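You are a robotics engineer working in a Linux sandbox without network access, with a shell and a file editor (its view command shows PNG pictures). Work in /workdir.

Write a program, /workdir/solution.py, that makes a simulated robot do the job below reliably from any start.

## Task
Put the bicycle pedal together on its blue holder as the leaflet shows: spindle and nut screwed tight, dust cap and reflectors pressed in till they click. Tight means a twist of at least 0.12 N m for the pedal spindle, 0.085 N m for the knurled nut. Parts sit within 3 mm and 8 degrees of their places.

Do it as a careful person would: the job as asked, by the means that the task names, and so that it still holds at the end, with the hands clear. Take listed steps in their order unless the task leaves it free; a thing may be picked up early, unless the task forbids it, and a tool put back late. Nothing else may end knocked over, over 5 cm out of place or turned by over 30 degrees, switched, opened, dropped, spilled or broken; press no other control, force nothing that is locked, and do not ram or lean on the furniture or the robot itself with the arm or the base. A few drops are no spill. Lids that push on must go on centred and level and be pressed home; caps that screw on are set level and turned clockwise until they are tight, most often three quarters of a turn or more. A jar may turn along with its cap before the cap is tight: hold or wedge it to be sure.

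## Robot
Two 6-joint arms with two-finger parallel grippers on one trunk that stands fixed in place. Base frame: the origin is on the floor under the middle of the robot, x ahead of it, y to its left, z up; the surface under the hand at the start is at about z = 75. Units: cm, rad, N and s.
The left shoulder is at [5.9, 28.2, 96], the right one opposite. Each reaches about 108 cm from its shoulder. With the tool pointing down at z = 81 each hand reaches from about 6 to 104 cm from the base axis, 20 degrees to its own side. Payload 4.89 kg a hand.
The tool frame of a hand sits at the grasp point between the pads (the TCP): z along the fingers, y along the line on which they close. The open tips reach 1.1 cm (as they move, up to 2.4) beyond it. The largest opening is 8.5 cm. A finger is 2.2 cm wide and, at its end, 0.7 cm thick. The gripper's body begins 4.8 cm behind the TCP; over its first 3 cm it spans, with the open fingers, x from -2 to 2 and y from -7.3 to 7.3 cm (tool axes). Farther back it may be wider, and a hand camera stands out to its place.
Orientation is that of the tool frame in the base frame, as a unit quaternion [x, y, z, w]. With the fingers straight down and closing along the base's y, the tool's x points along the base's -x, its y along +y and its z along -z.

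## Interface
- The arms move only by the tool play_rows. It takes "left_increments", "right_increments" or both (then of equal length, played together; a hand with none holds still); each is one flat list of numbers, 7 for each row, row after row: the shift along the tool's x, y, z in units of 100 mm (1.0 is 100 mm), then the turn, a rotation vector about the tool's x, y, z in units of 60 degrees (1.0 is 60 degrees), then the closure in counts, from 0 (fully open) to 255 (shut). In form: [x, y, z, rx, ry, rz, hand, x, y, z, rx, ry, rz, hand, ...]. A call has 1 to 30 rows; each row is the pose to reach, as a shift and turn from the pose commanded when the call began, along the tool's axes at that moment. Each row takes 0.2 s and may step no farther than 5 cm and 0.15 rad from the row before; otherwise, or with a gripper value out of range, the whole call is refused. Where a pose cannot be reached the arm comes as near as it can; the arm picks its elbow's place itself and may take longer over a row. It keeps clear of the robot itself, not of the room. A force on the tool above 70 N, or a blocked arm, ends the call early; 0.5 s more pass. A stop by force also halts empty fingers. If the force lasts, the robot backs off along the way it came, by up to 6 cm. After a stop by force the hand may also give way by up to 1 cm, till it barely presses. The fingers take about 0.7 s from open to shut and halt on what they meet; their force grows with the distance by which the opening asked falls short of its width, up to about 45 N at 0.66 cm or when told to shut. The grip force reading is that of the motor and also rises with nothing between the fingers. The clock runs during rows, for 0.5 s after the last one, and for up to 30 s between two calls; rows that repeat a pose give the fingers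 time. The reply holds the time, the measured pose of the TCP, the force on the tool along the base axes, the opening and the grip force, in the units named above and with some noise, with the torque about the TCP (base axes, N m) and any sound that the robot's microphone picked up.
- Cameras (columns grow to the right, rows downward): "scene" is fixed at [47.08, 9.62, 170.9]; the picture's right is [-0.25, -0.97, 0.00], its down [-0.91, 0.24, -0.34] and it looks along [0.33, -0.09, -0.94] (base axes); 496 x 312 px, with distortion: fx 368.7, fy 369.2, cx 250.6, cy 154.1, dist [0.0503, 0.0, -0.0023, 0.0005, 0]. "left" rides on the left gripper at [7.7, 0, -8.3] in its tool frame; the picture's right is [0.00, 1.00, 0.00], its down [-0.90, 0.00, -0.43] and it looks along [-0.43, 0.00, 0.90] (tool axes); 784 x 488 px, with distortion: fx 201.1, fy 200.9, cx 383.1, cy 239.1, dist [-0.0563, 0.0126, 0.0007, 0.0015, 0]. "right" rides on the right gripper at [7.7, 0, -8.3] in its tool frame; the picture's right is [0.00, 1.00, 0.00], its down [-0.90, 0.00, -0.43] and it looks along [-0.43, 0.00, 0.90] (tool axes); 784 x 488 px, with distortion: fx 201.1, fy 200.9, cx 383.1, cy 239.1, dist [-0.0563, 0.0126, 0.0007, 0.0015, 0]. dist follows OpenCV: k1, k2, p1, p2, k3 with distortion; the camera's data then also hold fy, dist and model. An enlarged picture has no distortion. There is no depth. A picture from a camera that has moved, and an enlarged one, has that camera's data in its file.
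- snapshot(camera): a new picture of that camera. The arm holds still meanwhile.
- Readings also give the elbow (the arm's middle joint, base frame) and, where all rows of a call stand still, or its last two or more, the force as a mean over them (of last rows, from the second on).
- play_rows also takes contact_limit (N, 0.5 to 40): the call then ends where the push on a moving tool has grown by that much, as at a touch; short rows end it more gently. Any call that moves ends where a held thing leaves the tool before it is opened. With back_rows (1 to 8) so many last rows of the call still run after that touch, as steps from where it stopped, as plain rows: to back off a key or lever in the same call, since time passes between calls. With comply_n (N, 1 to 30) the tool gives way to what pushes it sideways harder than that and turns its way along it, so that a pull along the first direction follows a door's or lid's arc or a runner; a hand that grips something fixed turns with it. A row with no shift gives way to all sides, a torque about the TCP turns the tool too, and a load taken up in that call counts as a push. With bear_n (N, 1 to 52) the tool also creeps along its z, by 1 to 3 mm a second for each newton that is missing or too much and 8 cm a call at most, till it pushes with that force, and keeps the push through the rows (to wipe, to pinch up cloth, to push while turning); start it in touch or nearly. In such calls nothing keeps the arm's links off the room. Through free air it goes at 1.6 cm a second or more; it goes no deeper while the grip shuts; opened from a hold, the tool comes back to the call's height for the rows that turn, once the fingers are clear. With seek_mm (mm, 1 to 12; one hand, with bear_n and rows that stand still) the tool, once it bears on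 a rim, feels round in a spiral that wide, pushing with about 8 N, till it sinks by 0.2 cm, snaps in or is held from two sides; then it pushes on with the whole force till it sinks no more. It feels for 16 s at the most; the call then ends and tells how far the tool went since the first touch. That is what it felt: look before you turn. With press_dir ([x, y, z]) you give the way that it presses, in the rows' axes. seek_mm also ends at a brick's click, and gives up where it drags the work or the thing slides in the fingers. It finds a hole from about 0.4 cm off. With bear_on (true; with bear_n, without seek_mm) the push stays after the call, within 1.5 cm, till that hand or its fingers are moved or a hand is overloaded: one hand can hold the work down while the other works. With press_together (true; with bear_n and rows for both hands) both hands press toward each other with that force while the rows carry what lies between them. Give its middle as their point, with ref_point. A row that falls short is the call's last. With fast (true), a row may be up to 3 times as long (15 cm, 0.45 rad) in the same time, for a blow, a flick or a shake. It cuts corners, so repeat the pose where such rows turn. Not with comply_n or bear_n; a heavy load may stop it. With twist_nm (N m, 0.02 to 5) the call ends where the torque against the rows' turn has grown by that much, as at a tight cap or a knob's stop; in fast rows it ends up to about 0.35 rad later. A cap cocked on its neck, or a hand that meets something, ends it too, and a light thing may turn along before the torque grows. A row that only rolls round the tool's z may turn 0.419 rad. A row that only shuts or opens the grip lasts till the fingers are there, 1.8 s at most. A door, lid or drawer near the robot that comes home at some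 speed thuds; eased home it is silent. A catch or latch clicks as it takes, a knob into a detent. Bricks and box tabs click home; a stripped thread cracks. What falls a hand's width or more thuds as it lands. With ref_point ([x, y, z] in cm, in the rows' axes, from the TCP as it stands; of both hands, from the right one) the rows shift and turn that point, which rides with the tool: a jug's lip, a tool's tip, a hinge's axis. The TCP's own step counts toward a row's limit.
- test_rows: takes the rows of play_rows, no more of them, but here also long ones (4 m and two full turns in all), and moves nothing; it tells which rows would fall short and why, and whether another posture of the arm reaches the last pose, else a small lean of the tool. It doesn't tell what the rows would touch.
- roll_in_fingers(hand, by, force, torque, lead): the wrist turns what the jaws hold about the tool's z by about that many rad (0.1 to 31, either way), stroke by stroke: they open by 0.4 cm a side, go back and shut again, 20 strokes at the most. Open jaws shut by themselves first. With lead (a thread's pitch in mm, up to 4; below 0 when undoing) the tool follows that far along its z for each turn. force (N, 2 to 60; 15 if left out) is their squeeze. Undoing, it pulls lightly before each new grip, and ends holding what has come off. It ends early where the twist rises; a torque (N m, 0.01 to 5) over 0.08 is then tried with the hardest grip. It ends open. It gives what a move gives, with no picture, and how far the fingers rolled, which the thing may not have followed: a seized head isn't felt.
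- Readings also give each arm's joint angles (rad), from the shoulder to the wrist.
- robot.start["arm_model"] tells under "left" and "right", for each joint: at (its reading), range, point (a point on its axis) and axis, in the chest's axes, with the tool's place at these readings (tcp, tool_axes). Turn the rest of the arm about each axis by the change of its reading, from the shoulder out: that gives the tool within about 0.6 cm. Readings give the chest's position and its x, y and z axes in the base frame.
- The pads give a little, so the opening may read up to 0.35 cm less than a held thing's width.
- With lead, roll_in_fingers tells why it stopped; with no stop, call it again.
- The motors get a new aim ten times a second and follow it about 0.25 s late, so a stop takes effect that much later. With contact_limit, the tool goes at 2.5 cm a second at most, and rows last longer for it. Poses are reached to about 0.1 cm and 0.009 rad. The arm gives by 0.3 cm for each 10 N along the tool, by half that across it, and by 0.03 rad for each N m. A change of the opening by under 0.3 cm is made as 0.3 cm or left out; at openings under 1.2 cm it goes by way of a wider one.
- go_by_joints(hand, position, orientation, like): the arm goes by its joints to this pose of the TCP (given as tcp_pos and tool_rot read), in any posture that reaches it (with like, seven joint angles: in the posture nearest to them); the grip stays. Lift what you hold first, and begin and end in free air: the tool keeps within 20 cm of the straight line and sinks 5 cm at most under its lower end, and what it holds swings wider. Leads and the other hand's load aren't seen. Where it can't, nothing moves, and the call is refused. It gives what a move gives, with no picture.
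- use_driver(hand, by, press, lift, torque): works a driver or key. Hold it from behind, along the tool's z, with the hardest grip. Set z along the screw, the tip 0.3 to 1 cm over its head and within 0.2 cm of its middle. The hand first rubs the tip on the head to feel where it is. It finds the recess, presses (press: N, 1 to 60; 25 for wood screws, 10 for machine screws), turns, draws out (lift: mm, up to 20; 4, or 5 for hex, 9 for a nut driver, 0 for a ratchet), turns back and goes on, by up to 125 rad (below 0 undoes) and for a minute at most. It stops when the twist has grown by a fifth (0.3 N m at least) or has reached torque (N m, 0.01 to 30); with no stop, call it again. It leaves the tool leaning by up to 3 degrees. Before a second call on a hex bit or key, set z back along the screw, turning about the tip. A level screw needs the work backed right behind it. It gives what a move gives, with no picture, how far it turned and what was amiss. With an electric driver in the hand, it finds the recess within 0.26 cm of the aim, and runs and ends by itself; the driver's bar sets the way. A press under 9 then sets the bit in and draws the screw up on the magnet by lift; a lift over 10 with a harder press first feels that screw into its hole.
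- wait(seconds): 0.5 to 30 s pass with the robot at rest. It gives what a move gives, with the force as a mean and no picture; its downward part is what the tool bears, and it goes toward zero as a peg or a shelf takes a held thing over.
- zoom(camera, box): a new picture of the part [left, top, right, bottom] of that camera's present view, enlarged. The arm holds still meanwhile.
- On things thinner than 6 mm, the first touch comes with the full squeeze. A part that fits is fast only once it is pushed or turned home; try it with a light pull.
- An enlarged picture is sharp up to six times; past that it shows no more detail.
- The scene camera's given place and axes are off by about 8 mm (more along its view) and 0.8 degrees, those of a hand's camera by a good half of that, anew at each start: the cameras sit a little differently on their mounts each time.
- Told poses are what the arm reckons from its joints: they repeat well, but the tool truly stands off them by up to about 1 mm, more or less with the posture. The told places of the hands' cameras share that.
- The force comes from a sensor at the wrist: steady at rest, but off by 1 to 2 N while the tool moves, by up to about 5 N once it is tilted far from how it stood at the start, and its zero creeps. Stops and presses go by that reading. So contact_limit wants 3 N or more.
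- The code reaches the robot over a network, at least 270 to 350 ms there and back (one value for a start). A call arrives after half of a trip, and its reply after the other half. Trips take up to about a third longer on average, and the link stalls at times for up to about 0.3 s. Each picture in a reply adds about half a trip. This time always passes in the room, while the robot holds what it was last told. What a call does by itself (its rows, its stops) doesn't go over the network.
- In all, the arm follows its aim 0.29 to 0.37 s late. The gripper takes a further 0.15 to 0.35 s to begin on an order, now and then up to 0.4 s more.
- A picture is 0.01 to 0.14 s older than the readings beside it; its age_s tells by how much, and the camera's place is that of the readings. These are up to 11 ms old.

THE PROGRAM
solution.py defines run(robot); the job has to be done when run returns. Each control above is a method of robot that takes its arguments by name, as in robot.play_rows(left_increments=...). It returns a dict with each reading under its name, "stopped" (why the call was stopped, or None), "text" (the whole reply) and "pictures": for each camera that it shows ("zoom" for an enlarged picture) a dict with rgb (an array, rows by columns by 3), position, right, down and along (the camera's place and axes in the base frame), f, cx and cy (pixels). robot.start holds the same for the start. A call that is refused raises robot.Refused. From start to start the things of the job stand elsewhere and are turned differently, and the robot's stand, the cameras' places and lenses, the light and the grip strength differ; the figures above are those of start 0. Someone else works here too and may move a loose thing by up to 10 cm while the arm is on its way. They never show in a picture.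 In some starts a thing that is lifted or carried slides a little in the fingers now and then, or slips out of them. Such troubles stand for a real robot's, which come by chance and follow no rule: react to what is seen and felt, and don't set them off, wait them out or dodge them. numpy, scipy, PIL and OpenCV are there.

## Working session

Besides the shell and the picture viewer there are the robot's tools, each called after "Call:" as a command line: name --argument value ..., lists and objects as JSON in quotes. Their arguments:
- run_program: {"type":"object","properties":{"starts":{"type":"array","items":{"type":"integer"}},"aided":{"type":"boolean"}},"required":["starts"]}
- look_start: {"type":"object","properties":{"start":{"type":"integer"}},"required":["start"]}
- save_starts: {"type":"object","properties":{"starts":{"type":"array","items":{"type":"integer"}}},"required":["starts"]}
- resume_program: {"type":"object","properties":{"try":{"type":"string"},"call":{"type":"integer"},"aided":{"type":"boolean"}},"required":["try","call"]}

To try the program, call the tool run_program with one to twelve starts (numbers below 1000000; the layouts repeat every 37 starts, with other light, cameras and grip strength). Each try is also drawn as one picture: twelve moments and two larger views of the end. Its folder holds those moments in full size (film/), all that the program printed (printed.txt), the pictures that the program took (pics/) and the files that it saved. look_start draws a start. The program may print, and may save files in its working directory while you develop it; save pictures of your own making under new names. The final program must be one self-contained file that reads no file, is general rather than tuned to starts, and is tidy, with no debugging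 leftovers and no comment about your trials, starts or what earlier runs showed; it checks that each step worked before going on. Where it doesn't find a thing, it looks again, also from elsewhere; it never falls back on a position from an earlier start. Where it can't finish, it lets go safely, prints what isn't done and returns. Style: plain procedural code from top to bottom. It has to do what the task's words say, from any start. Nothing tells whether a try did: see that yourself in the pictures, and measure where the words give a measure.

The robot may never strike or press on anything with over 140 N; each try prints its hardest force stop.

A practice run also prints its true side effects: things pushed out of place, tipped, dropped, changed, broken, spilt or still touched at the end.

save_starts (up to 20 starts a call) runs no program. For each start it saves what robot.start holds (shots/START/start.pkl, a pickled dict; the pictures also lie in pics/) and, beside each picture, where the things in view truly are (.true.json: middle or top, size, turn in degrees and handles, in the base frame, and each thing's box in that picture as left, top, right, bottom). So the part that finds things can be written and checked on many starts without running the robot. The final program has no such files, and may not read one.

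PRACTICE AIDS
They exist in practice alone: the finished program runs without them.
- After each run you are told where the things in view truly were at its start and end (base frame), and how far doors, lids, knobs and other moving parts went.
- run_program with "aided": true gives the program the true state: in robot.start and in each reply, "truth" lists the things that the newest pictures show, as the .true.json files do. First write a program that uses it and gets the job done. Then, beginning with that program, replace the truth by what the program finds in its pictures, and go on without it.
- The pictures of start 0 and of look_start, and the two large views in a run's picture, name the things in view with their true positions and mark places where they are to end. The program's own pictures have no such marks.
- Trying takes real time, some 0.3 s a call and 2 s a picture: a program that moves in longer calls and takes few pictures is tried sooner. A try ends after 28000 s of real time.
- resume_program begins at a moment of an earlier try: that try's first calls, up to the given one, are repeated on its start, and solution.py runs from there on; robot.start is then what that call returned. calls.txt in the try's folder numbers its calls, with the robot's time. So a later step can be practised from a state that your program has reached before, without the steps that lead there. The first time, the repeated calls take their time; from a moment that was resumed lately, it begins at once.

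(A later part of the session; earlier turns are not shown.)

Call:
run_program --starts '[30,31,32,33,34,35,36,242,204,100]'

```text
start 30: the program ran to its end; ended at 844 s after 423 calls; force stops 0; side effects: none; picture: runs/046_start30/film.png
truly, at the start (base frame, cm): seal ring middle [78.0, 26.0, 77.4], turned -90.0 degrees; large bearing middle [87.0, 33.0, 77.4], turned -90.0 degrees; spacer sleeve middle [99.6, -2.2, 78.7], turned -7.0 degrees; pedal body middle [94.8, -15.5, 79.2], turned -88.0 degrees; small bearing middle [78.0, -9.0, 77.4], turned -90.0 degrees; pedal spindle middle [87.0, 19.0, 82.0], turned -90.0 degrees; knurled nut middle [78.0, -17.0, 77.2], turned -90.0 degrees; dust cap middle [75.4, -28.6, 77.2], turned -104.0 degrees; pedal reflector middle [87.5, -26.0, 79.1], turned -90.0 degrees; pedal reflector middle [92.5, -26.0, 79.1], turned -90.0 degrees; pedal holder middle [84.0, 4.0, 78.0], turned -90.0 degrees
truly, at the end (base frame, cm): seal ring middle [84.0, 4.1, 81.2], turned -102.0 degrees; large bearing middle [84.0, 4.1, 81.8], turned -98.0 degrees; spacer sleeve middle [84.0, 4.1, 84.7], turned -34.0 degrees; pedal body middle [84.0, 4.1, 84.5], turned -91.0 degrees; small bearing middle [84.0, 4.1, 87.6], turned -115.0 degrees; pedal spindle middle [84.0, 4.1, 83.9], turned -61.0 degrees; knurled nut middle [84.0, 4.1, 88.5], turned -43.0 degrees; dust cap middle [84.0, 4.1, 88.6], turned -95.0 degrees; pedal reflector middle [83.9, -0.3, 84.8], turned -90.0 degrees; pedal reflector middle [84.0, 8.6, 84.8], turned -91.0 degrees
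The pedal is assembled.

start 31: the program ran to its end; ended at 849 s after 449 calls; force stops 0; side effects: none; picture: runs/046_start31/film.png
truly, at the start (base frame, cm): seal ring middle [78.0, 21.0, 77.4], turned -90.0 degrees; large bearing middle [87.0, 28.0, 77.4], turned -90.0 degrees; spacer sleeve middle [92.0, -1.6, 78.7], turned -168.0 degrees; pedal body middle [96.6, -22.7, 79.2], turned 28.0 degrees; small bearing middle [78.0, -14.0, 77.4], turned -90.0 degrees; pedal spindle middle [87.0, 14.0, 82.0], turned -90.0 degrees; knurled nut middle [78.0, -22.0, 77.2], turned -90.0 degrees; dust cap middle [77.1, -33.3, 77.2], turned -158.0 degrees; pedal reflector middle [87.5, -31.0, 79.1], turned -90.0 degrees; pedal reflector middle [92.5, -31.0, 79.1], turned -90.0 degrees
truly, at the end (base frame, cm): seal ring middle [84.1, -1.1, 81.2], turned -94.0 degrees; large bearing middle [84.1, -1.1, 81.8], turned -58.0 degrees; spacer sleeve middle [84.1, -1.1, 84.7], turned 177.0 degrees; pedal body middle [84.2, -1.1, 84.6], turned 91.0 degrees; small bearing middle [84.1, -1.1, 87.6], turned -114.0 degrees; pedal spindle middle [84.1, -1.1, 83.9], turned -87.0 degrees; knurled nut middle [84.1, -1.1, 88.5], turned -57.0 degrees; dust cap middle [84.1, -1.1, 88.6], turned -157.0 degrees; pedal reflector middle [84.2, -5.5, 84.8], turned -91.0 degrees; pedal reflector middle [84.1, 3.3, 84.8], turned -89.0 degrees
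The pedal is assembled.

start 32: the program ran to its end; ended at 785 s after 413 calls; force stops 0; side effects: none; picture: runs/046_start32/film.png
truly, at the start (base frame, cm): seal ring middle [78.0, 21.0, 77.4], turned -90.0 degrees; large bearing middle [87.0, 28.0, 77.4], turned -90.0 degrees; spacer sleeve middle [92.6, 8.9, 78.7], turned -177.0 degrees; pedal body middle [96.0, -15.0, 79.2], turned -136.0 degrees; small bearing middle [78.0, -14.0, 77.4], turned -90.0 degrees; pedal spindle middle [87.0, 14.0, 82.0], turned -90.0 degrees; knurled nut middle [78.0, -22.0, 77.2], turned -90.0 degrees; dust cap middle [72.7, -13.3, 77.2], turned 29.0 degrees; pedal reflector middle [87.5, -31.0, 79.1], turned -90.0 degrees; pedal reflector middle [92.5, -31.0, 79.1], turned -90.0 degrees; pedal holder middle [84.0, -1.0, 78.0], turned -90.0 degrees
truly, at the end (base frame, cm): seal ring middle [83.9, -1.1, 81.2], turned -99.0 degrees; large bearing middle [83.9, -1.1, 81.8], turned -109.0 degrees; spacer sleeve middle [83.9, -1.1, 84.7], turned -157.0 degrees; pedal body middle [84.0, -1.1, 84.5], turned -91.0 degrees; small bearing middle [84.0, -1.1, 87.6], turned -115.0 degrees; pedal spindle middle [83.9, -1.1, 83.9], turned -69.0 degrees; knurled nut middle [83.9, -1.1, 88.5], turned -55.0 degrees; dust cap middle [84.0, -1.1, 88.6], turned 28.0 degrees; pedal reflector middle [83.9, -5.5, 84.8], turned -92.0 degrees; pedal reflector middle [84.1, 3.3, 84.8], turned -91.0 degrees
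The pedal is assembled.

start 33: the program ran to its end; ended at 791 s after 418 calls; force stops 0; side effects: none; picture: runs/046_start33/film.png
truly, at the start (base frame, cm): seal ring middle [78.0, 21.0, 77.4], turned -90.0 degrees; large bearing middle [87.0, 28.0, 77.4], turned -90.0 degrees; spacer sleeve middle [93.1, 11.3, 78.7], turned -114.0 degrees; pedal body middle [95.9, -9.0, 79.2], turned -61.0 degrees; small bearing middle [78.0, -14.0, 77.4], turned -90.0 degrees; pedal spindle middle [87.0, 14.0, 82.0], turned -90.0 degrees; knurled nut middle [78.0, -22.0, 77.2], turned -90.0 degrees; dust cap middle [69.1, -14.2, 77.2], turned -169.0 degrees; pedal reflector middle [87.5, -31.0, 79.1], turned -90.0 degrees; pedal reflector middle [92.5, -31.0, 79.1], turned -90.0 degrees; pedal holder middle [84.0, -1.0, 78.0], turned -90.0 degrees; pedal project board middle [84.0, -1.0, 76.7], turned -90.0 degrees
truly, at the end (base frame, cm): seal ring middle [84.0, -1.0, 81.2], turned -101.0 degrees; large bearing middle [84.0, -1.0, 81.8], turned -97.0 degrees; spacer sleeve middle [84.0, -1.0, 84.6], turned -97.0 degrees; pedal body middle [84.0, -1.1, 84.5], turned -92.0 degrees; small bearing middle [84.0, -1.0, 87.6], turned -115.0 degrees; pedal spindle middle [84.0, -1.0, 83.9], turned -68.0 degrees; knurled nut middle [84.0, -1.0, 88.5], turned -54.0 degrees; dust cap middle [84.0, -1.1, 88.6], turned -170.0 degrees; pedal reflector middle [84.1, 3.4, 84.8], turned -92.0 degrees; pedal reflector middle [83.9, -5.5, 84.8], turned -93.0 degrees
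The pedal is assembled.

start 34: the program ran to its end; ended at 808 s after 410 calls; force stops 0; side effects: none; picture: runs/046_start34/film.png
truly, at the start (base frame, cm): seal ring middle [78.0, 26.0, 77.4], turned -90.0 degrees; large bearing middle [87.0, 33.0, 77.4], turned -90.0 degrees; spacer sleeve middle [98.4, 25.7, 78.7], turned -19.0 degrees; pedal body middle [97.3, 3.6, 79.2], turned 146.0 degrees; small bearing middle [78.0, -9.0, 77.4], turned -90.0 degrees; pedal spindle middle [87.0, 19.0, 82.0], turned -90.0 degrees; knurled nut middle [78.0, -17.0, 77.2], turned -90.0 degrees; dust cap middle [70.7, -8.6, 77.2], turned 4.0 degrees; pedal reflector middle [87.5, -26.0, 79.1], turned -90.0 degrees; pedal reflector middle [92.5, -26.0, 79.1], turned -90.0 degrees; pedal holder middle [84.0, 4.0, 78.0], turned -90.0 degrees
truly, at the end (base frame, cm): seal ring middle [84.2, 4.0, 81.2], turned -115.0 degrees; large bearing middle [84.1, 4.0, 81.8], turned -98.0 degrees; spacer sleeve middle [84.1, 4.0, 84.6], turned -26.0 degrees; pedal body middle [84.2, 3.9, 84.5], turned 91.0 degrees; small bearing middle [84.1, 4.0, 87.6], turned -115.0 degrees; pedal spindle middle [84.1, 4.0, 83.9], turned -63.0 degrees; knurled nut middle [84.1, 4.0, 88.5], turned -34.0 degrees; dust cap middle [84.2, 3.9, 88.6], turned 5.0 degrees; pedal reflector middle [84.2, -0.5, 84.8], turned -91.0 degrees; pedal reflector middle [84.1, 8.4, 84.8], turned -89.0 degrees
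truly, parts that move: garage door second panel turns from -150 (shut) to 150 (open) degrees: -0 at the start, -0 to -0 on the way, -0 at the end
The pedal is assembled.

start 35: the program ran to its end; ended at 892 s after 427 calls; force stops 0; side effects: none; picture: runs/046_start35/film.png
truly, at the start (base frame, cm): seal ring middle [78.0, 26.0, 77.4], turned -90.0 degrees; large bearing middle [87.0, 33.0, 77.4], turned -90.0 degrees; spacer sleeve middle [91.6, -1.8, 78.7], turned 144.0 degrees; pedal body middle [92.6, -9.7, 79.2], turned -56.0 degrees; small bearing middle [78.0, -9.0, 77.4], turned -90.0 degrees; pedal spindle middle [87.0, 19.0, 82.0], turned -90.0 degrees; knurled nut middle [78.0, -17.0, 77.2], turned -90.0 degrees; dust cap middle [73.1, -23.7, 77.2], turned -109.0 degrees; pedal reflector middle [87.5, -26.0, 79.1], turned -90.0 degrees; pedal reflector middle [92.5, -26.0, 79.1], turned -90.0 degrees; pedal holder middle [84.0, 4.0, 78.0], turned -90.0 degrees; pedal project board middle [84.0, 4.0, 76.7], turned -90.0 degrees
truly, at the end (base frame, cm): seal ring middle [84.0, 4.0, 81.2], turned -98.0 degrees; large bearing middle [84.0, 4.0, 81.8], turned -102.0 degrees; pedal body middle [84.0, 4.0, 84.5], turned 88.0 degrees; small bearing middle [84.0, 4.0, 87.6], turned -120.0 degrees; pedal spindle middle [84.0, 4.0, 83.9], turned -59.0 degrees; knurled nut middle [84.0, 4.0, 88.5], turned -44.0 degrees; dust cap middle [84.0, 4.0, 88.6], turned -97.0 degrees; pedal reflector middle [84.2, 8.4, 84.8], turned -92.0 degrees; pedal reflector middle [83.8, -0.4, 84.8], turned -93.0 degrees
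truly, parts that move: garage door second panel turns from -150 (shut) to 150 (open) degrees: -0 at the start, -0 to -0 on the way, -0 at the end
The pedal is assembled.

start 36: the program ran to its end; ended at 844 s after 420 calls; force stops 0; side effects: none; picture: runs/046_start36/film.png
truly, at the start (base frame, cm): seal ring middle [78.0, 31.0, 77.4], turned -90.0 degrees; large bearing middle [87.0, 38.0, 77.4], turned -90.0 degrees; spacer sleeve middle [95.4, -1.5, 78.7], turned 96.0 degrees; pedal body middle [97.9, 9.1, 79.2], turned 136.0 degrees; small bearing middle [78.0, -4.0, 77.4], turned -90.0 degrees; pedal spindle middle [87.0, 24.0, 82.0], turned -90.0 degrees; knurled nut middle [78.0, -12.0, 77.2], turned -90.0 degrees; dust cap middle [75.3, -25.1, 77.2], turned -8.0 degrees; pedal reflector middle [87.5, -21.0, 79.1], turned -90.0 degrees; pedal reflector middle [92.5, -21.0, 79.1], turned -90.0 degrees; pedal holder middle [84.0, 9.0, 78.0], turned -90.0 degrees; pedal project board middle [84.0, 9.0, 76.7], turned -90.0 degrees
truly, at the end (base frame, cm): seal ring middle [84.2, 9.0, 81.2], turned -104.0 degrees; large bearing middle [84.2, 9.0, 81.8], turned -98.0 degrees; spacer sleeve middle [84.2, 9.0, 84.6], turned 82.0 degrees; pedal body middle [84.2, 9.0, 84.6], turned 91.0 degrees; pedal spindle middle [84.1, 9.0, 83.9], turned -57.0 degrees; knurled nut middle [84.1, 9.0, 88.5], turned -25.0 degrees; dust cap middle [84.2, 9.0, 88.6], turned 23.0 degrees; pedal reflector middle [84.3, 4.6, 84.8], turned -89.0 degrees; pedal reflector middle [84.0, 13.5, 84.8], turned -88.0 degrees
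The pedal is assembled.

start 242: the program ran to its end; ended at 978 s after 475 calls; force stops 0; side effects: none; picture: runs/046_start242/film.png
truly, at the start (base frame, cm): seal ring middle [78.0, 21.0, 77.4], turned -90.0 degrees; large bearing middle [87.0, 28.0, 77.4], turned -90.0 degrees; spacer sleeve middle [102.8, -3.7, 77.1], turned -126.0 degrees; pedal body middle [99.8, 12.3, 79.2], turned -74.0 degrees; small bearing middle [78.0, -14.0, 77.4], turned -90.0 degrees; pedal spindle middle [87.0, 14.0, 82.0], turned -90.0 degrees; knurled nut middle [78.0, -22.0, 77.2], turned -90.0 degrees; dust cap middle [68.1, -10.3, 77.2], turned 36.0 degrees; pedal reflector middle [87.5, -31.0, 79.1], turned -90.0 degrees; pedal reflector middle [92.5, -31.0, 79.1], turned -90.0 degrees; pedal holder middle [84.0, -1.0, 78.0], turned -90.0 degrees; pedal project board middle [84.0, -1.0, 76.7], turned -90.0 degrees
truly, at the end (base frame, cm): seal ring middle [84.1, -1.0, 81.2], turned -103.0 degrees; large bearing middle [84.0, -1.0, 81.8], turned -98.0 degrees; spacer sleeve middle [84.0, -1.0, 84.6], turned -98.0 degrees; pedal body middle [84.0, -1.0, 84.5], turned -90.0 degrees; small bearing middle [84.0, -1.0, 87.6], turned -114.0 degrees; pedal spindle middle [84.0, -1.0, 83.9], turned -65.0 degrees; knurled nut middle [84.0, -1.0, 88.5], turned -55.0 degrees; dust cap middle [84.0, -1.0, 88.6], turned 40.0 degrees; pedal reflector middle [84.0, -5.5, 84.8], turned -91.0 degrees; pedal reflector middle [84.1, 3.4, 84.8], turned -90.0 degrees
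truly, parts that move: garage door second panel turns from -150 (shut) to 150 (open) degrees: -0 at the start, -0 to -0 on the way, -0 at the end
The pedal is assembled.

start 204: the program ran to its end; ended at 1172 s after 526 calls; force stops 0; side effects: none; picture: runs/046_start204/film.png
truly, at the start (base frame, cm): seal ring middle [83.0, 26.0, 77.4], turned -90.0 degrees; large bearing middle [92.0, 33.0, 77.4], turned -90.0 degrees; spacer sleeve middle [88.8, 23.5, 78.7], turned -33.0 degrees; pedal body middle [96.1, -8.9, 79.2], turned -5.0 degrees; small bearing middle [83.0, -9.0, 77.4], turned -90.0 degrees; pedal spindle middle [92.0, 19.0, 82.0], turned -90.0 degrees; knurled nut middle [83.0, -17.0, 77.2], turned -90.0 degrees; dust cap middle [75.6, -31.4, 77.2], turned 84.0 degrees; pedal reflector middle [92.5, -26.0, 79.1], turned -90.0 degrees; pedal reflector middle [97.5, -26.0, 79.1], turned -90.0 degrees
truly, at the end (base frame, cm): seal ring middle [88.9, 4.0, 81.2], turned -104.0 degrees; large bearing middle [88.9, 4.0, 81.8], turned -97.0 degrees; spacer sleeve middle [88.9, 4.0, 84.6], turned -61.0 degrees; pedal body middle [88.9, 4.0, 84.6], turned 90.0 degrees; small bearing middle [88.9, 4.0, 87.6], turned -133.0 degrees; pedal spindle middle [88.9, 4.0, 83.9], turned -68.0 degrees; knurled nut middle [88.9, 4.0, 88.5], turned -32.0 degrees; dust cap middle [88.9, 4.0, 88.6], turned 86.0 degrees; pedal reflector middle [88.9, 8.4, 84.8], turned -90.0 degrees; pedal reflector middle [88.9, -0.5, 84.8], turned -90.0 degrees
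The pedal is assembled.

start 100: the program ran to its end; ended at 870 s after 431 calls; force stops 0; side effects: none; picture: runs/046_start100/film.png
truly, at the start (base frame, cm): seal ring middle [78.0, 26.0, 77.4], turned -90.0 degrees; large bearing middle [87.0, 33.0, 77.4], turned -90.0 degrees; spacer sleeve middle [99.0, -0.2, 78.7], turned 168.0 degrees; pedal body middle [96.0, -16.0, 79.2], turned -43.0 degrees; small bearing middle [78.0, -9.0, 77.4], turned -90.0 degrees; pedal spindle middle [87.0, 19.0, 82.0], turned -90.0 degrees; knurled nut middle [78.0, -17.0, 77.2], turned -90.0 degrees; dust cap middle [73.9, -32.0, 77.2], turned -116.0 degrees; pedal reflector middle [87.5, -26.0, 79.1], turned -90.0 degrees; pedal reflector middle [92.5, -26.0, 79.1], turned -90.0 degrees; pedal holder middle [84.0, 4.0, 78.0], turned -90.0 degrees; pedal project board middle [84.0, 4.0, 76.7], turned -90.0 degrees
truly, at the end (base frame, cm): seal ring middle [84.0, 4.0, 81.2], turned -96.0 degrees; large bearing middle [84.0, 4.0, 81.8], turned -96.0 degrees; pedal body middle [84.0, 4.0, 84.5], turned 92.0 degrees; small bearing middle [84.0, 4.0, 87.6], turned -115.0 degrees; pedal spindle middle [84.0, 4.0, 83.9], turned -56.0 degrees; knurled nut middle [84.0, 4.0, 88.5], turned -40.0 degrees; dust cap middle [84.0, 4.0, 88.6], turned -108.0 degrees; pedal reflector middle [83.9, 8.5, 84.8], turned -88.0 degrees; pedal reflector middle [84.1, -0.4, 84.8], turned -89.0 degrees
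The pedal is assembled.
```

```bash
cd /workdir; cmp solution.py final_candidate_A.py && echo same; for s in 30 31 32 33 34 35 36 242 204 100; do cmp solution.py runs/046_start$s/solution.py && echo "$s same: $(cat runs/046_start$s/printed.txt | tr '\n' '|')"; done; ls runs/046_start35 runs/046_start35/film; head -30 runs/046_start35/calls.txt
```

```text
same
30 same: The pedal is assembled.|
31 same: The pedal is assembled.|
32 same: The pedal is assembled.|
33 same: The pedal is assembled.|
34 same: The pedal is assembled.|
35 same: The pedal is assembled.|
36 same: The pedal is assembled.|
242 same: The pedal is assembled.|
204 same: The pedal is assembled.|
100 same: The pedal is assembled.|
runs/046_start35:
calls.txt
film
film.png
pics
printed.txt
solution.py

runs/046_start35/film:
00_0s.png
01_43s.png
02_68s.png
03_127s.png
04_160s.png
05_234s.png
06_289s.png
07_398s.png
08_493s.png
09_677s.png
10_793s.png
11_892s.png
1 2.3 s play_rows
2 5.1 s play_rows
3 5.4 s zoom
4 7.4 s play_rows
5 7.8 s zoom
6 10.0 s play_rows
7 10.4 s zoom
8 14.8 s play_rows
9 15.2 s zoom
10 16.7 s play_rows
11 17.1 s zoom
12 18.6 s play_rows
13 21.6 s play_rows
14 22.8 s play_rows
15 23.2 s zoom
16 26.9 s play_rows
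17 27.4 s zoom
18 31.6 s play_rows
19 32.0 s zoom
20 35.0 s play_rows
21 35.4 s zoom
22 42.6 s play_rows
23 46.9 s play_rows
24 47.3 s zoom
25 50.5 s play_rows
26 50.9 s zoom
27 56.1 s play_rows
28 56.4 s zoom
29 57.9 s play_rows
30 58.3 s zoom
```

```bash
cd /workdir; cat src/d_move.py src/e_sight.py src/f_steps.py | grep -v '#DEV$' | head -420
```

```text
# ---------------------------------------------------------------- getting about

def in_reach(hand, stops):
    """Whether the arm can follow straight lines through these (TCP, az, tilt)."""
    for (p0, az0, tilt0), (p1, az1, tilt1) in zip(stops, stops[1:]):
        for share in np.linspace(0.1, 0.9, 9):
            R = tool_axes(az0 + share * (az1 - az0), tilt0 + share * (tilt1 - tilt0))
            if slack(hand, p0 + share * (p1 - p0), R) < -0.3:
                return False
    return True


def travel(hand, tcp, az, tilt):
    """Goes up, across over everything and stays above tcp; True if it got there."""
    z_end = max(tcp[2], travel_height(tool_axes(az, tilt)))
    load_swings = S['held'] is not None and abs(tilt - angles(hand)[1]) > 20
    rise(hand, max(travel_height(pose(hand)[1]), (z_end + 1.5) * load_swings))
    start, end = (pose(hand)[0], *angles(hand)), (np.r_[tcp[:2], z_end], az, tilt)
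    stops = [start, end]
    for inward in range(4, 30, 4):
        if in_reach(hand, stops):
            break
        stops = [start]
        for p, a, t in (start, end):
            out = (p - [6, 42 * SIDE[hand], 0]) * [1, 1, 0]
            stops.append((p - inward * out / np.linalg.norm(out), a, t))
        stops.append(end)
    return all(go(hand, *stop) for stop in stops[1:])


def park(hand):
    if np.linalg.norm(pose(hand)[0][:2] - [45, 48 * SIDE[hand]]) > 3:
        travel(hand, np.array([45, 48 * SIDE[hand], 100]), 0, 10)


def take_over(hand):
    """Only one hand at a time works over the board."""
    park('left' if hand == 'right' else 'right')
    S['busy'] = hand


def stand_over(hand, point, az, tilt, spot, gap, above):
    """Brings a spot of the empty tool to a little above a point."""
    take_over(hand)
    rise(hand, travel_height(pose(hand)[1]))
    S['gap'][hand] = gap
    point = point + UP * above
    return (travel(hand, point - tool_axes(az, tilt) @ spot, az, tilt)
            and go(hand, point, az, tilt, spot, step=2.5))


# ---------------------------------------------------------------- looking about

# Views of the holder that pin down a camera: (az, tilt, the holder's place along the tool's x and z).
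SURVEY = ((100, 0, 4, 10), (100, 0, 4, 4), (60, 50, 10, 4), (60, 50, 10, 20), (0, 0, 10, 20),
          (-80, 50, 10, 4), (-100, 0, 4, 4), (-120, 50, 10, 20))


def drawn_in(hand, tcp, R):
    """The place nearest to tcp, on the way to the shoulder, that the arm reaches with ease."""
    inward = ([6, 42 * SIDE[hand], 0] - tcp) * [1, 1, 0]
    places = [tcp + k * inward / np.linalg.norm(inward) for k in range(30)]
    return next((p for p in places if slack(hand, p, R) > 0.5), places[-1])


def overlook(hand, point, az, radius):
    """A picture of the surroundings of a point from well above."""
    take_over(hand)
    rise(hand, travel_height(pose(hand)[1]))
    S['gap'][hand] = 0
    R = tool_axes(az, 20)
    travel(hand, drawn_in(hand, point + spin(az) @ [-13.5, 0, 29] - R @ LENS, R), az, 20)
    return look(hand, point, radius)


def find_holder():
    for hand, y in (('right', -5), ('left', 10), ('right', -30), ('left', 30)):
        middle = np.array([80, y, TABLE + BOARD[2]])
        view = overlook(hand, middle, 0, 26)
        found = [(0, None)]
        for _, sighted in leads(view, 'holder', (middle, np.eye(3)), (25, 40)):
            for yaw in range(0, 180, 30):
                (where,), score = fit([view], [(SHAPE['holder'], sighted - 2 * UP, spin(yaw))], [], sighted,
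                                      (2.5, 2.5, 2.5, 0, 0, 16))
                found.append((score, where))
        score, where = max(found, key=lambda option: option[0])
        if score > MARK['holder'][2]:
            S['holder'] = where[0], spin(wrap(heading(where[1][:, 0]), 180))
            return
    raise Trouble('the blue holder cannot be found')


def gauge(hand):
    """Looks at the holder from all round to learn how the hand's camera sits."""
    views, land = [], relief()
    for az, tilt, x, z in SURVEY:
        R, target = tool_axes(az * SIDE[hand], tilt), S['holder'][0] + 3 * UP
        tcp = target - R @ [x, 0, z]
        tcp = drawn_in(hand, np.r_[tcp[:2], max(tcp[2], travel_height(R))], R)
        across, down, depth = (target - tcp - R @ LENS) @ R @ LENS_AXES
        clear = -0.85 < down / depth < (0.08 if abs(across / depth) < 0.6 else 0.4) and abs(across / depth) < 1.1
        if clear and crowding(land, tcp, R, 0) == 0 and travel(hand, tcp, az * SIDE[hand], tilt):
            views.append(look(hand, target - UP, 8))
    return calibrate(hand, views)


def survey():
    """Finds the holder and every part."""
    find_holder()
    views = []
    for hand in ('right', 'left'):
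        for y in (9, 29):
            p, Q = S['holder']
            views.append(overlook(hand, p + Q @ [-3.5, y * SIDE[hand], 0], 0, 16.5))
        if not (gauge(hand) or gauge(hand)):
            raise Trouble(f'the {hand} camera does not see the holder clearly')
    for name in PARTS:
        hunt(views, name)
    for name in PARTS:
        if name not in S['loose']:
            search(name)


def hand_for(point):
    return S['busy'] if point[1] * SIDE[S['busy']] > -12 else 'left' if point[1] > 0 else 'right'


def search(name):
    """Looks for a part: where it was last seen, all over the board, behind it, from other sides, then all around."""
    p, Q = S['holder']
    last = np.r_[S['last seen'].setdefault(name, p)[:2], p[2]]
    spots = sorted((p + Q @ [-3.5, y, 0] for y in (-29, -9, 9, 29)), key=lambda spot: np.linalg.norm(spot - last))
    rounds = [[(last, 0)] + [(spot, 0) for spot in spots] + [(spot - 16 * Q[:, 0], 0) for spot in spots],
              [(spot + 18 * Q[:, 0], 0) for spot in spots],
              [(spot + 5 * Q[:, 0], az) for az in (70, -70) for spot in spots],
              [(p + Q @ [x, y, 0], 0) for x, y in ((-10, 55), (-36, 30), (-36, 5), (-36, -25), (-10, -55))]]
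    for stations, patience, strictness in zip(rounds, (2, 2, 4, 2), (1.0, 1.0, 0.75, 1.0)):
        examined = []
        for point, az in stations:
            for _, sighted in leads(overlook(hand_for(point), point, az, 16), name, (point, Q), (18, 18)):
                tried = [spot for other, spot in S['mistakes'] if other == name] + examined * patience
                if sum(np.linalg.norm((spot - sighted)[:2]) < 2.5 for spot in tried) < patience:
                    examined.append(sighted)
                    if examine(name, sighted, strictness * MARK[kind(name)][3]):
                        return
    raise Trouble(f'the {name} is nowhere to be seen where a hand could take it')


def examine(name, sighted, least):
    """Looks at a patch of colour from three sides; if the part scores enough there, maps how it lies and gives True."""
    hand, radius = hand_for(sighted), max(6, 1.1 * height(name))
    point = np.r_[sighted[:2], S['board'][hand]]
    views = [overlook(hand, point + UP, 0, radius)]
    patches = [patch for _, patch in leads(views[0], name, (point, np.eye(3)), (5, 5))]
    if not patches:
        return False
    sighted = min(patches, key=lambda patch: np.linalg.norm(patch - sighted) > 3)
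    views += [overlook(hand, np.r_[sighted[:2], point[2] + 1], az, radius) for az in (70, -70)]
    score, p, Q = make_out(views, name, sighted)
    room = before_back_edge(p + Q[:, 2] * height(name) / 2)
    if score < (least if room > 1 else 1.2 * MARK[kind(name)][3]) or room < -4:
        return False
    if Q[2, 2] < 0 and name not in ONE_WAY_UP:
        p, Q = end_for_end(name, p, Q)
    S['loose'][name] = settled(hand, name, p - 0.1 * UP, Q) or (p - 0.1 * UP, Q)
    return True


def close_look(hand, name, p, Q):
    return look(hand, p + Q[:, 2] * 0.55 * height(name), {'spindle': 6.5, 'body': 5.0}.get(name, max(2.4, 0.7 * height(name))))


def sight(hand, name, where, reach):
    """Measures a loose part from close by; None if it is not within reach of where it was."""
    p, Q = where
    view = close_look(hand, name, p, Q)
    heights = [(S['board'][hand] + z, trust) for z, trust in standing_heights(name)]
    if name in S['last seen']:
        heights = [((settled(hand, name, p, Q) or where)[0][2], 1.0)]
    fits = [(trust, *size_up(view, name, p + Q[:, 2] * MARK[kind(name)][1], z, Q, reach)) for z, trust in heights]
    _, score, p, Q = max(fits, key=lambda option: option[0] * option[1])
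    if name in ('seal', 'large bearing') and score > 0.7:
        shape = SHAPE[name] + stand_of(name, p)
        ((by_size, _),), _ = fit([view], [(shape, p, Q)], [], p, (0.02, 0.02, 0.02, 0, 0, 0))
        p = p + 0.5 * (by_size - p) * (abs(by_size[2] - p[2]) < 0.2)
    return (p, Q) if score > 0.9 * MARK[kind(name)][3] else None


def sight_held(suspect):
    """Checks how the held part sits between the fingers, and takes note if it has slid down or across.

    A shift across shows poorly on flat parts and at a low angle; there it counts only if one is suspected.
    """
    hand, name, _, axes = S['held']
    (tcp, R), (az, tilt), things = pose(hand), angles(hand), in_hand()
    view = close_look(hand, name, *things[0][1:])
    (down, down_score), (across, score) = (fit([view], things, scenery(), tcp + R @ [0, 0, 1.5], leeway, spin(az))
                                           for leeway in ((0.02, 0.02, 0.6, 0, 0, 0), (0.3, 0.02, 0, 0, 0, 0)))
    if down_score > max(score, 0.2) and abs(down[0][0][2] - things[0][1][2]) > 0.25 + 0.2 * (kind(name) == 'reflector'):
        S['held'] = hand, name, R.T @ (down[0][0] - tcp), axes
    elif score > 0.2 and (suspect or tilt < 33 and kind(name) not in ('body', 'reflector')):
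        S['held'] = hand, name, R.T @ (across[0][0] - tcp), axes


def in_hand():
    """The held part as a thing in the room, if there is one."""
    if S['held'] is None:
        return []
    hand, name, foot, axes = S['held']
    tcp, R = pose(hand)
    return [(SHAPE[kind(name)], tcp + R @ foot, R @ axes)]


def sight_fitted(view, name, seeds, leeway, least):
    """Finds how a part on the tower is turned and how high it sits; True if it shows with at least this score."""
    start, Q = placed(name)
    riders = [n for n in S['fitted'] if name == 'body' and kind(n) == 'reflector']
    others = scenery([name] + riders) + in_hand()
    middle = start + UP * height(name) / 2
    ((p, Q),), score = max((fit([view], [(SHAPE[kind(name)], start, spin(yaw) @ Q)], others, middle, leeway) for yaw in seeds),
                           key=lambda option: option[1])
    z = p[2] - S['holder'][0][2]
    only_the_bearing = name == 'nut' and z < SEAT[name] - 0.1
    if score < least or only_the_bearing or np.linalg.norm((p - start)[:2]) > 0.7:
        return False
    S['fitted'][name] = np.r_[S['fitted'][name][0][:2], max(z, SEAT[kind(name)])], carrier(name)[1].T @ Q
    return True


def sight_tower(hand):
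    """Measures the holder again as this hand sees it, and the body's turn on it; True if they were seen."""
    p, Q = S['holder'] = np.r_[S['holder'][0][:2], S['board'][hand]], S['holder'][1]
    view = look(hand, p + UP * (6 if 'body' in S['fitted'] else 2.5), 7.5)
    others = scenery()[1:] + in_hand()
    (where,), score = fit([view], [(SHAPE['holder'], p, Q)], others, p + 2 * UP, (0.4, 0.4, 0, 0, 0, 3))
    if score > 0.4:
        S['holder'] = where
    if 'body' in S['fitted']:
        leeway = (0.02, 0.02, 0, 0, 0, 15)
        return sight_fitted(view, 'body', [0], leeway, 0.4) or sight_fitted(view, 'body', range(-80, 81, 20), leeway, 0.3)
    return score > 0.4


def sight_hexagon(hand):
    view = look(hand, placed('spindle')[0] + 1.8 * UP, 2.8)
    return sight_fitted(view, 'spindle', (0, 20, 40), (0, 0, 0.6, 0, 0, 11), 0.3)


def view_tower():
    """Looks down on the tower from close above it."""
    point, spot = S['holder'][0] + 17 * UP, np.array([0, 0, 4.0])
    stance = best_stance(point, lambda tilt: spot, 6.0, (15, 20, 25, 30, 35))
    if stance is None:
        raise Trouble('no hand can look at the pedal')
    hand, az, tilt = stance
    stand_over(hand, point, az, tilt, spot, 6.0, 0)
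    return sight_tower(hand)


def on_tower(name, Q):
    """Looks whether a part sits on its place or a little above it, turned about as these axes are."""
    hand = S['busy']
    rise(hand, travel_height(pose(hand)[1]))
    p = goal_of(name)[0]
    holder, axes = carrier(name)
    S['fitted'][name] = axes.T @ (p + 0.9 * UP - holder), axes.T @ Q
    for again in (np.linalg.norm((pose(hand)[0] - p)[:2]) > 5, True):
        if again:
            view_tower()
        view = close_look(S['busy'], name, *placed(name))
        seeds = {'spindle': (0, 20, 40), 'body': (0, 20, -20)}.get(name, [0])
        if sight_fitted(view, name, seeds, (0.1, 0.1, 1.2, 0, 0, 11 * (len(seeds) > 1)), MARK[kind(name)][4]):
            return True
    del S['fitted'][name]
    return False


# ---------------------------------------------------------------- fetching

# Without its peg inside, the rubber seal only stays round if the jaws stop at this gap.
SOFT_GAP = 1.9


def holds(hand, width):
    return -0.4 < opening(hand) - width < 0.25


def held_width():
    return gripped(S['held'][1], S['held'][3])[1]


def forget(name):
    """Takes a part off the map of the board; the stand that it rested on stays."""
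    p, Q = S['loose'].pop(name)
    if stand_of(name, p):
        S['stands'][name] = stand_of(name, p), p, Q
    S['last seen'][name] = p


def doubt(name):
    """Notes that a part was not as it seemed; True if that has happened on the same spot before."""
    p, Q = S['loose'][name]
    middle = p + Q[:, 2] * height(name) / 2
    S['mistakes'].append((name, middle))
    return any(other == name and np.linalg.norm(spot - middle) < 0.7 for other, spot in S['mistakes'][:-1])


def still_there(hand, name, reach):
    """Looks at a loose part again and keeps what was seen; False if it is gone or has shifted.

    A part that has been found twice on the same spot is there, even if it shows badly from this side.
    """
    p, Q = before = S['loose'].pop(name)
    seen = sight(hand, name, before, reach)
    S['loose'][name] = seen or before
    if seen is None:
        if not doubt(name):
            forget(name)
        return name in S['loose']
    turned = abs(heading(seen[1] @ Q[0]))
    return np.abs((seen[0] - p) / [0.8, 0.8, 0.3]).max() < 1 and (turned < 12 or name == 'spindle')


def drag(name):
    """Draws a part that no hand can grip where it lies into the open, under the fingertips."""
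    plan = plan_drag(name)
    doubt(name)
    if plan is not None:
        hand, point, way, az, tilt = plan
        spot = tip_spot(0, tilt)
        if stand_over(hand, point, az, tilt, spot, 0, height(name) / 2 + 2):
            go(hand, point - 0.5 * UP, az, tilt, spot, step=0.4, contact_limit=4)
            shift(hand, way, step=0.25, bear_n=4, press_dir=downward(hand), contact_limit=20)
    forget(name)


def pick_up(name):
    """Takes a part into a hand; True if it is then ready to be brought to its place."""
    if name not in S['loose']:
        search(name)
    plan = plan_carry(name)
    if plan is None:
        drag(name)
        return False
    hand, direct, (p, Q), up, az, tilt, spot, gap = plan
    S['loose'][name] = p, Q

    def point():
        return S['loose'][name][0] + S['loose'][name][1][:, 2] * up

    above = (hull(SHAPE[kind(name)]) @ Q[2]).max() - Q[2, 2] * up + 2.5
    arrived = stand_over(hand, point(), az, tilt, spot, gap, above)
    if arrived:
        if not still_there(hand, name, 1.2):
            return False
        if name != 'spindle' or Q[2, 2] < 0.999:
            az += heading(S['loose'][name][1] @ Q[0])
        go(hand, point() + UP * (above - 1.0), az, tilt, spot)
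        arrived = come_down(hand, point(), az, tilt, spot)
        if not still_there(hand, name, 0.4):
            S['failed'].append((az, tilt))
            return False
    if not (arrived and come_down(hand, point(), az, tilt, spot)):
        S['failed'].append((az, tilt))
        return False
    if spot[2] > 2.1:
        shift(hand, -0.4 * UP, step=0.1, contact_limit=4)
    jaws(hand, SOFT_GAP if name == 'seal' and not stand_of(name, S['loose'][name][0]) else 0)
    tcp, R = pose(hand)
    axes, width = gripped(name, R.T @ S['loose'][name][1])
    foot = R.T @ (point() - tcp) * [1, 0, 1] - axes[:, 2] * up
    forget(name)
    if not holds(hand, width):
        S['failed'].append((az, tilt))
        jaws(hand, gap)
        return False
    S['held'], S['failed'], S['top end'] = (hand, name, foot, axes), [], {}
    if not direct:
        put_down()
    return direct


def come_down(hand, point, az, tilt, spot):
    """Brings a spot of the tool gently to a point; True if it is there or nearly."""
    def off():
        return np.linalg.norm(point - pose(hand)[0] - pose(hand)[1] @ spot)

    if off() > 0.2:
        go(hand, point, az, tilt, spot, step=0.5, contact_limit=6)
    return off() < 0.3


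def mark_released():
    """Notes where the part has left the hand."""
    S['last seen'][S['held'][1]] = in_hand()[0][1]
    S['held'] = None


def lost():
    """True if the held part has slipped out of the hand."""
    hand = S['held'][0]
    if not holds(hand, held_width()):
        jaws(hand, 0)
    if not holds(hand, held_width()):
        mark_released()
    return S['held'] is None


def let_go():
    """Opens the jaws; a hand that leans far draws back the way its fingers point."""
    hand, gap = S['held'][0], held_width() + 0.8
    mark_released()
    jaws(hand, gap)
    if abs(angles(hand)[1]) > 35:
        shift(hand, -3.5 * pose(hand)[1][:, 2], step=1.0)


def put_down():
```

```bash
cd /workdir; cat src/d_move.py src/e_sight.py src/f_steps.py | grep -v '#DEV$' | tail -n +421
```

```text
    """Sets the held part on a free place of the board."""
    hand, name = S['held'][:2]
    plan = plan_stopover(hand, S['held'][1:], held_width() + 0.8)
    if plan is not None:
        tcp, az, tilt = plan
        if travel(hand, tcp, az, tilt) and go(hand, tcp + 1.5 * UP, az, tilt, step=2.0):
            go(hand, tcp - 2 * UP, az, tilt, step=0.3, contact_limit=4)
    if lost():
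        return
    if plan is None or np.linalg.norm(pose(hand)[0] - plan[0] + UP) > 2.5:
        raise Trouble(f'the {name} cannot be set down')
    let_go()


def line_up(hand, name, entry, again):
    """Holds the part upright just above the height where it meets the tower; gives (az, tilt) or None."""
    for _ in range(3):
        cost, az, tilt = arrival(hand, S['held'][1:], held_width() + 0.6, tower_relief(name))
        if not np.isfinite(cost):
            return None
        point = np.r_[goal_of(name)[0][:2], S['holder'][0][2] + entry + 1.0]
        arrived = travel(hand, point - tool_axes(az, tilt) @ S['held'][2], az, tilt)
        if lost():
            return None
        if arrived:
            sight_held(again)
            sight_tower(hand)
            foot, axes = S['held'][2:]
            p, Q = goal_of(name)
            askew = wrap(heading(Q[:, 0]) - heading(tool_axes(az, tilt) @ axes[:, 0]), 180)
            if kind(name) in ('body', 'reflector') and abs(askew) < 8:
                az += askew
            go(hand, np.r_[p[:2], S['holder'][0][2] + entry + 0.4], az, tilt, foot, step=1.0)
            return None if lost() else (az, tilt)
    return None


def foot_height():
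    """Height of the held part's foot above the holder's foot."""
    return in_hand()[0][1][2] - S['holder'][0][2]


def lower(hand, name, stance, enough, force):
    """Lowers the held part till its foot is below the height that is enough; on a rim it feels for the way in."""
    low = S['holder'][0][2] + let_go_height(name, stance[1]) - 0.3
    enough = max(enough, let_go_height(name, stance[1]) + 0.3)
    for feel in (False, True, True, True):
        if feel:
            bear(hand, 8, rows=2, seek_mm=3)
        else:
            go(hand, np.r_[goal_of(name)[0][:2], low], *stance, S['held'][2], step=0.4, contact_limit=force)
        if lost():
            return False
        if foot_height() < enough:
            return foot_height() > SEAT[kind(name)] - 1
    return False


def mount(name, entry, enough, force, twist=False):
    """Fetches a part and leaves it on the tower; with twist it gets a sixth of a turn clockwise under a push."""
    for _ in range(16):
        if not pick_up(name):
            continue
        hand, axes = S['held'][0], goal_of(name)[1]
        for again in (False, True):
            stance = S['held'] and line_up(hand, name, entry, again)
            if stance and lower(hand, name, stance, enough, force):
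                if twist:
                    push = 0.45 * S['reply'][hand + '_grasp_force'] if 'bearing' in name else 4
                    bear(hand, push, rows=4)
                    turn(hand, goal_of(name)[0], -55, step=4, bear_n=push)
                if name == 'body':
                    axes = spin(heading(in_hand()[0][2][:, 0]))
                let_go()
        if S['held'] is not None:
            put_down()
        elif np.linalg.norm((S['last seen'][name] - goal_of(name)[0])[:2]) < 1.5 and on_tower(name, axes):
            return
    raise Trouble(f'the {name} would not go onto its place')


def mark_home(name):
    offset, axes = S['fitted'][name]
    S['fitted'][name] = np.r_[offset[:2], SEAT[kind(name)]], axes


# ---------------------------------------------------------------- pressing and screwing

def press(name, forces, gap=0.0, tilts=TILTS, azimuths=AZIMUTHS, aside=0.0):
    """Presses on a fitted part with the fingertips, harder and harder unless it clicks; True if it is then down."""
    def spot(tilt):
        return tip_spot(gap, tilt)

    def top():
        p, Q = placed(name)
        return p + UP * height(name) + aside * Q[:, 0]

    home = S['holder'][0][2] + SEAT[kind(name)] + height(name)
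    beside = [n for n in S['fitted'] if n != 'cap' or name == 'cap']
    stance = best_stance(np.r_[top()[:2], home], spot, gap, tilts, azimuths, beside)
    if stance is None:
        raise Trouble(f'no hand can press on the {name}')
    hand, az, tilt = stance
    other = hand != S['busy']
    stand_over(hand, top(), az, tilt, spot(tilt), gap, 3.0 if gap == 0 else SPINDLE_TOP - SEAT[name] + 1.0)
    if other:
        sight_tower(hand)
    go(hand, top() + UP * 0.8, az, tilt, spot(tilt), step=0.5, contact_limit=8)
    go(hand, np.r_[top()[:2], home - 0.5], az, tilt, spot(tilt), step=0.4, contact_limit=5)
    for force in forces:
        if not S['clicked']:
            bear(hand, force)
    proud = (pose(hand)[0] + pose(hand)[1] @ spot(tilt))[2] - home
    rise(hand, pose(hand)[0][2] + 1.5)
    if -0.45 < proud < 0.3:
        mark_home(name)
    return -0.45 < proud < 0.3


def screw_down(name, grip, spot, gap):
    """Takes a part at a height above its seat and turns it, stroke by stroke, till it resists; gives the hand and sweep."""
    def point():
        return goal_of(name)[0] + UP * grip

    plan = plan_strokes(point(), spot, gap, TILTS[:8], list(S['fitted']))
    if plan is None:
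        raise Trouble(f'no hand can turn the {name}')
    hand, tilt, first, last = plan
    stand_over(hand, point(), first, tilt, spot(tilt), gap, 4.5)
    sight_tower(hand)
    go(hand, point(), first, tilt, spot(tilt), step=0.5, contact_limit=8)
    turns, balks = 0.0, 0
    while balks < 2 and turns < 7:
        swing_back(hand, point(), first, tilt, spot(tilt))
        jaws(hand, 0)
        if not holds(hand, WIDTH[name]):
            jaws(hand, gap)
            return None
        stopped = turn(hand, point(), last - first, PITCH, twist_nm=0.08)['stopped']
        made = wrap(first - angles(hand)[0] - 120) + 120
        turns += made / 360
        jaws(hand, gap)
        balks = balks + 1 if made < 30 else 0
        if stopped and turns > 5:
            break
    mark_home(name)
    return plan


def swing_back(hand, point, az, tilt, spot):
    """Turns the open jaws back around what stands between them."""
    if az - angles(hand)[0] > 10:
        turn(hand, point, az - angles(hand)[0])
    tcp, R = pose(hand)
    if np.linalg.norm(tcp + R @ spot - point) > 0.08:
        go(hand, point, az, tilt, spot, step=1.0)


def tighten(hand, centre, last, aim, step):
    """Shuts the jaws and turns clockwise, at most to the heading last; True once the twist reaches the aim."""
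    gap = S['gap'][hand]
    zero = 0.0
    for _ in range(3):
        play(hand, [(np.zeros(3), np.zeros(3))] * 2)
        zero += twist_on(hand, centre) / 3
    jaws(hand, 0)
    twist = 0.0
    while twist < aim and angles(hand)[0] - 5 > last:
        turn(hand, centre, -step if twist > 0.08 else -5)
        twist = twist_on(hand, centre) - zero
    jaws(hand, gap)
    return twist >= aim


def fit_spindle():
    def shaft_spot(tilt):
        return np.array([0, 0, 1.2])

    def hex_spot(tilt):
        return np.array([0.7, 0, tip_reach(2.0) - 0.35])

    mount('spindle', BOSS_TOP, BOSS_TOP - 0.15, 5, twist=True)
    screw_down('spindle', 9.3, shaft_spot, 2.0)
    for _ in range(6):
        centre = S['holder'][0] + UP * (BOSS_TOP + 0.7)
        plan = plan_strokes(centre, hex_spot, 3.2, (30, 35), ['spindle'])
        if plan is None:
            break
        hand, tilt, first, last = plan
        stand_over(hand, centre, first - 30, tilt, hex_spot(tilt), 3.2, 3.0)
        sight_tower(hand)
        if not sight_hexagon(hand):
            continue
        p, Q = placed('spindle')
        if p[2] - S['holder'][0][2] > SEAT['spindle'] + 0.2:
            screw_down('spindle', 9.3, shaft_spot, 2.0)
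            continue
        centre = np.r_[p[:2], centre[2]]
        az = first - (first - heading(Q[:, 0])) % 60
        go(hand, centre + UP * 1.5, az, tilt, hex_spot(tilt))
        go(hand, centre, az, tilt, hex_spot(tilt), step=0.4, contact_limit=8)
        if tighten(hand, centre, max(last, az - 70), 0.27, 2):
            return mark_home('spindle')
    raise Trouble('the spindle is not tight')


def fit_bearing(name, rest, least_tilt):
    mount(name, SPINDLE_TOP, rest, 8, twist=True)
    if not any(press(name, (22, 32, 42, 50), 1.05, [t for t in TILTS if t >= least_tilt]) for _ in range(3)):
        raise Trouble(f'the {name} does not go home')


def fit_loosely(name):
    mount(name, SPINDLE_TOP, SEAT[name] + 0.35, 8)
    mark_home(name)


def fit_seal():
    mount('seal', SPINDLE_TOP, SEAT['seal'] + 0.35, 8)
    hangs = S['fitted']['seal'][0][2] > SEAT['seal'] + 0.45
    if hangs and not any(press('seal', (10,), gap, TILTS[6:]) for gap in (1.5, 1.05, 1.5, 1.05, 1.5)):
        raise Trouble('the seal does not go down the spindle')
    mark_home('seal')


def fit_nut():
    def spot(tilt):
        return np.array([0.6 * (tilt > 6), 0, 2.0])

    mount('nut', SPINDLE_TOP, SPINDLE_TOP - 0.1, 5, twist=True)
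    for aim in (0.14, 0.125, 0.11, 0.11):
        plan = screw_down('nut', 0.6, spot, 2.6)
        if plan is None:
            if not on_tower('nut', np.eye(3)):
                mount('nut', SPINDLE_TOP, SPINDLE_TOP - 0.1, 5, twist=True)
            continue
        hand, tilt, first, last = plan
        passes = 0
        for _ in range(4):
            if passes < 2:
                centre = placed('nut')[0] + UP * 0.6
                swing_back(hand, centre, first, tilt, spot(tilt))
                passes += tighten(hand, centre, max(last, first - 70), aim, 4)
        if passes == 2 and press('nut', (), 1.05):
            return
    raise Trouble('the nut is not tight')


def square_body():
    """The body spins freely on its bearings: turns it to lie along the holder."""
    for _ in range(3):
        if not view_tower():
            continue
        p, Q = placed('body')
        error = wrap(heading(goal_of('body')[1][:, 0]) - heading(Q[:, 0]), 180)
        if abs(error) < 3:
            return
        turn_body(p + UP * 4.9, heading(Q[:, 0]), error)
    raise Trouble('the body does not lie along the holder')


def turn_body(hub, yaw, error):
    spot = np.array([0, 0, 1.8])
    for share in (1.0, 0.5, 0.25):
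        best = None
        for tilt in TILTS:
            for az in wrap(yaw + np.array([0, 180, 15, -15, 165, 195, 30, -30, 150, 210])):
                for hand in SIDE:
                    ends = [(a, tool_axes(a, tilt)) for a in (az, az + share * error)]
                    if best is None and all(abs(a) < 150 and slack(hand, hub - R @ spot + UP * 5, R) > 0.3 for a, R in ends):
                        best = hand, az, tilt
        if best is not None:
            hand, az, tilt = best
            stand_over(hand, hub, az, tilt, spot, 4.0, 4.5)
            if go(hand, hub, az, tilt, spot, step=0.5, contact_limit=6):
                jaws(hand, 0)
                turn(hand, hub, share * error)
                jaws(hand, 4.0)
            return


def fit_cap():
    mount('cap', SPINDLE_TOP, SEAT['cap'] + 0.5, 8)
    if not any(press('cap', (20, 30, 40, 50)) and S['clicked'] for _ in range(3)):
        raise Trouble('the dust cap does not click in')


def fit_reflector(name):
    """A reflector's ends look alike, but it clicks in only one way up."""
    for _ in range(7):
        if name not in S['fitted']:
            mount(name, 11.1, 9.0, 5)
        azimuths = wrap(heading(placed(name)[1][:, 1]) + np.array([0, 180]))
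        press(name, (15, 25, 35, 50), azimuths=azimuths[np.abs(azimuths) < 150], aside=0.4 * S['slots'][0])
        if S['clicked']:
            mark_home(name)
            S['slots'].pop(0)
            return
        turn_over(name)
    raise Trouble('a reflector does not click in')


def turn_over(name):
    """Draws a reflector out of its slot by its free corner and lays it down, to be taken by the other end."""
    def corner():
        p, Q = placed(name)
        return p + Q @ [0.1 * S['slots'][0], 0, height(name) - 0.45]

    gap, spot = 2.0, np.array([0, 0, tip_reach(2.0)])
    inward = heading(placed(name)[1][:, 0] * -S['slots'][0])
    stances = (best_stance(corner(), lambda tilt: spot, gap, [tilt], [az], ['body', name])
               for az, tilt in ((inward, 50), (wrap(inward + 180), -50), (inward, 45), (wrap(inward + 180), -45)))
    stance = next(filter(None, stances), None)
    if stance is None:
        return
    hand, az, tilt = stance
    stand_over(hand, corner(), az, tilt, spot, gap, 3.0)
    sight_tower(hand)
    go(hand, corner(), az, tilt, spot + [0, 0, 0.6], step=0.5, contact_limit=4)
    go(hand, corner(), az, tilt, spot - [0, 0, 0.2], step=0.1, contact_limit=3)
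    jaws(hand, 0)
    (tcp, R), (p, Q) = pose(hand), end_for_end(name, *placed(name))
    axes, width = gripped(name, R.T @ Q)
    if not (holds(hand, width) and shift(hand, 4.5 * UP, step=0.3, contact_limit=6)):
        jaws(hand, gap + 0.6)
        return
    del S['fitted'][name]
    S['held'] = hand, name, R.T @ (p - tcp), axes
    put_down()
    S['top end'][name] = pose(hand)[1] @ axes[:, 2]


# ---------------------------------------------------------------- the job

def run(robot):
    S.update(robot=robot, reply=robot.start, gap={'left': 8.5, 'right': 8.5}, stands={}, loose={}, fitted={},
             hulls={}, busy='left', held=None, slots=[-1, 1], holder=None, board={}, mistakes=[], failed=[], tint={},
             mount={hand: np.zeros(6) for hand in SIDE})
    S.update({'last seen': {}, 'top end': {}, 'clicked': False})
    steps = [('finding the parts', survey),
             ('spindle', fit_spindle),
             ('seal ring', fit_seal),
             ('large bearing', lambda: fit_bearing('large bearing', 6.3, 25)),
             ('sleeve', lambda: fit_loosely('sleeve')),
             ('body', lambda: fit_loosely('body')),
             ('small bearing', lambda: fit_bearing('small bearing', SPINDLE_TOP - 0.06, 0)),
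             ('nut', fit_nut),
             ('dust cap', fit_cap),
             ('body in line', square_body),
             ('first reflector', lambda: fit_reflector('reflector 1')),
             ('second reflector', lambda: fit_reflector('reflector 2')),
             ('last check of the body', square_body)]
    try:
        while steps:
            S['clicked'] = False
            steps[0][1]()
            steps.pop(0)
        print('The pedal is assembled.')
    except (Trouble, robot.Refused) as reason:
        print(f'Stopped: {reason}. Not done: {", ".join(name for name, _ in steps)}.')
    try:
        if S['held'] is not None:
            put_down()
        for hand in sorted(SIDE, key=lambda hand: hand != S['busy']):
            park(hand)
    except (Trouble, robot.Refused) as reason:
        print(f'The hands are not clear: {reason}.')
```

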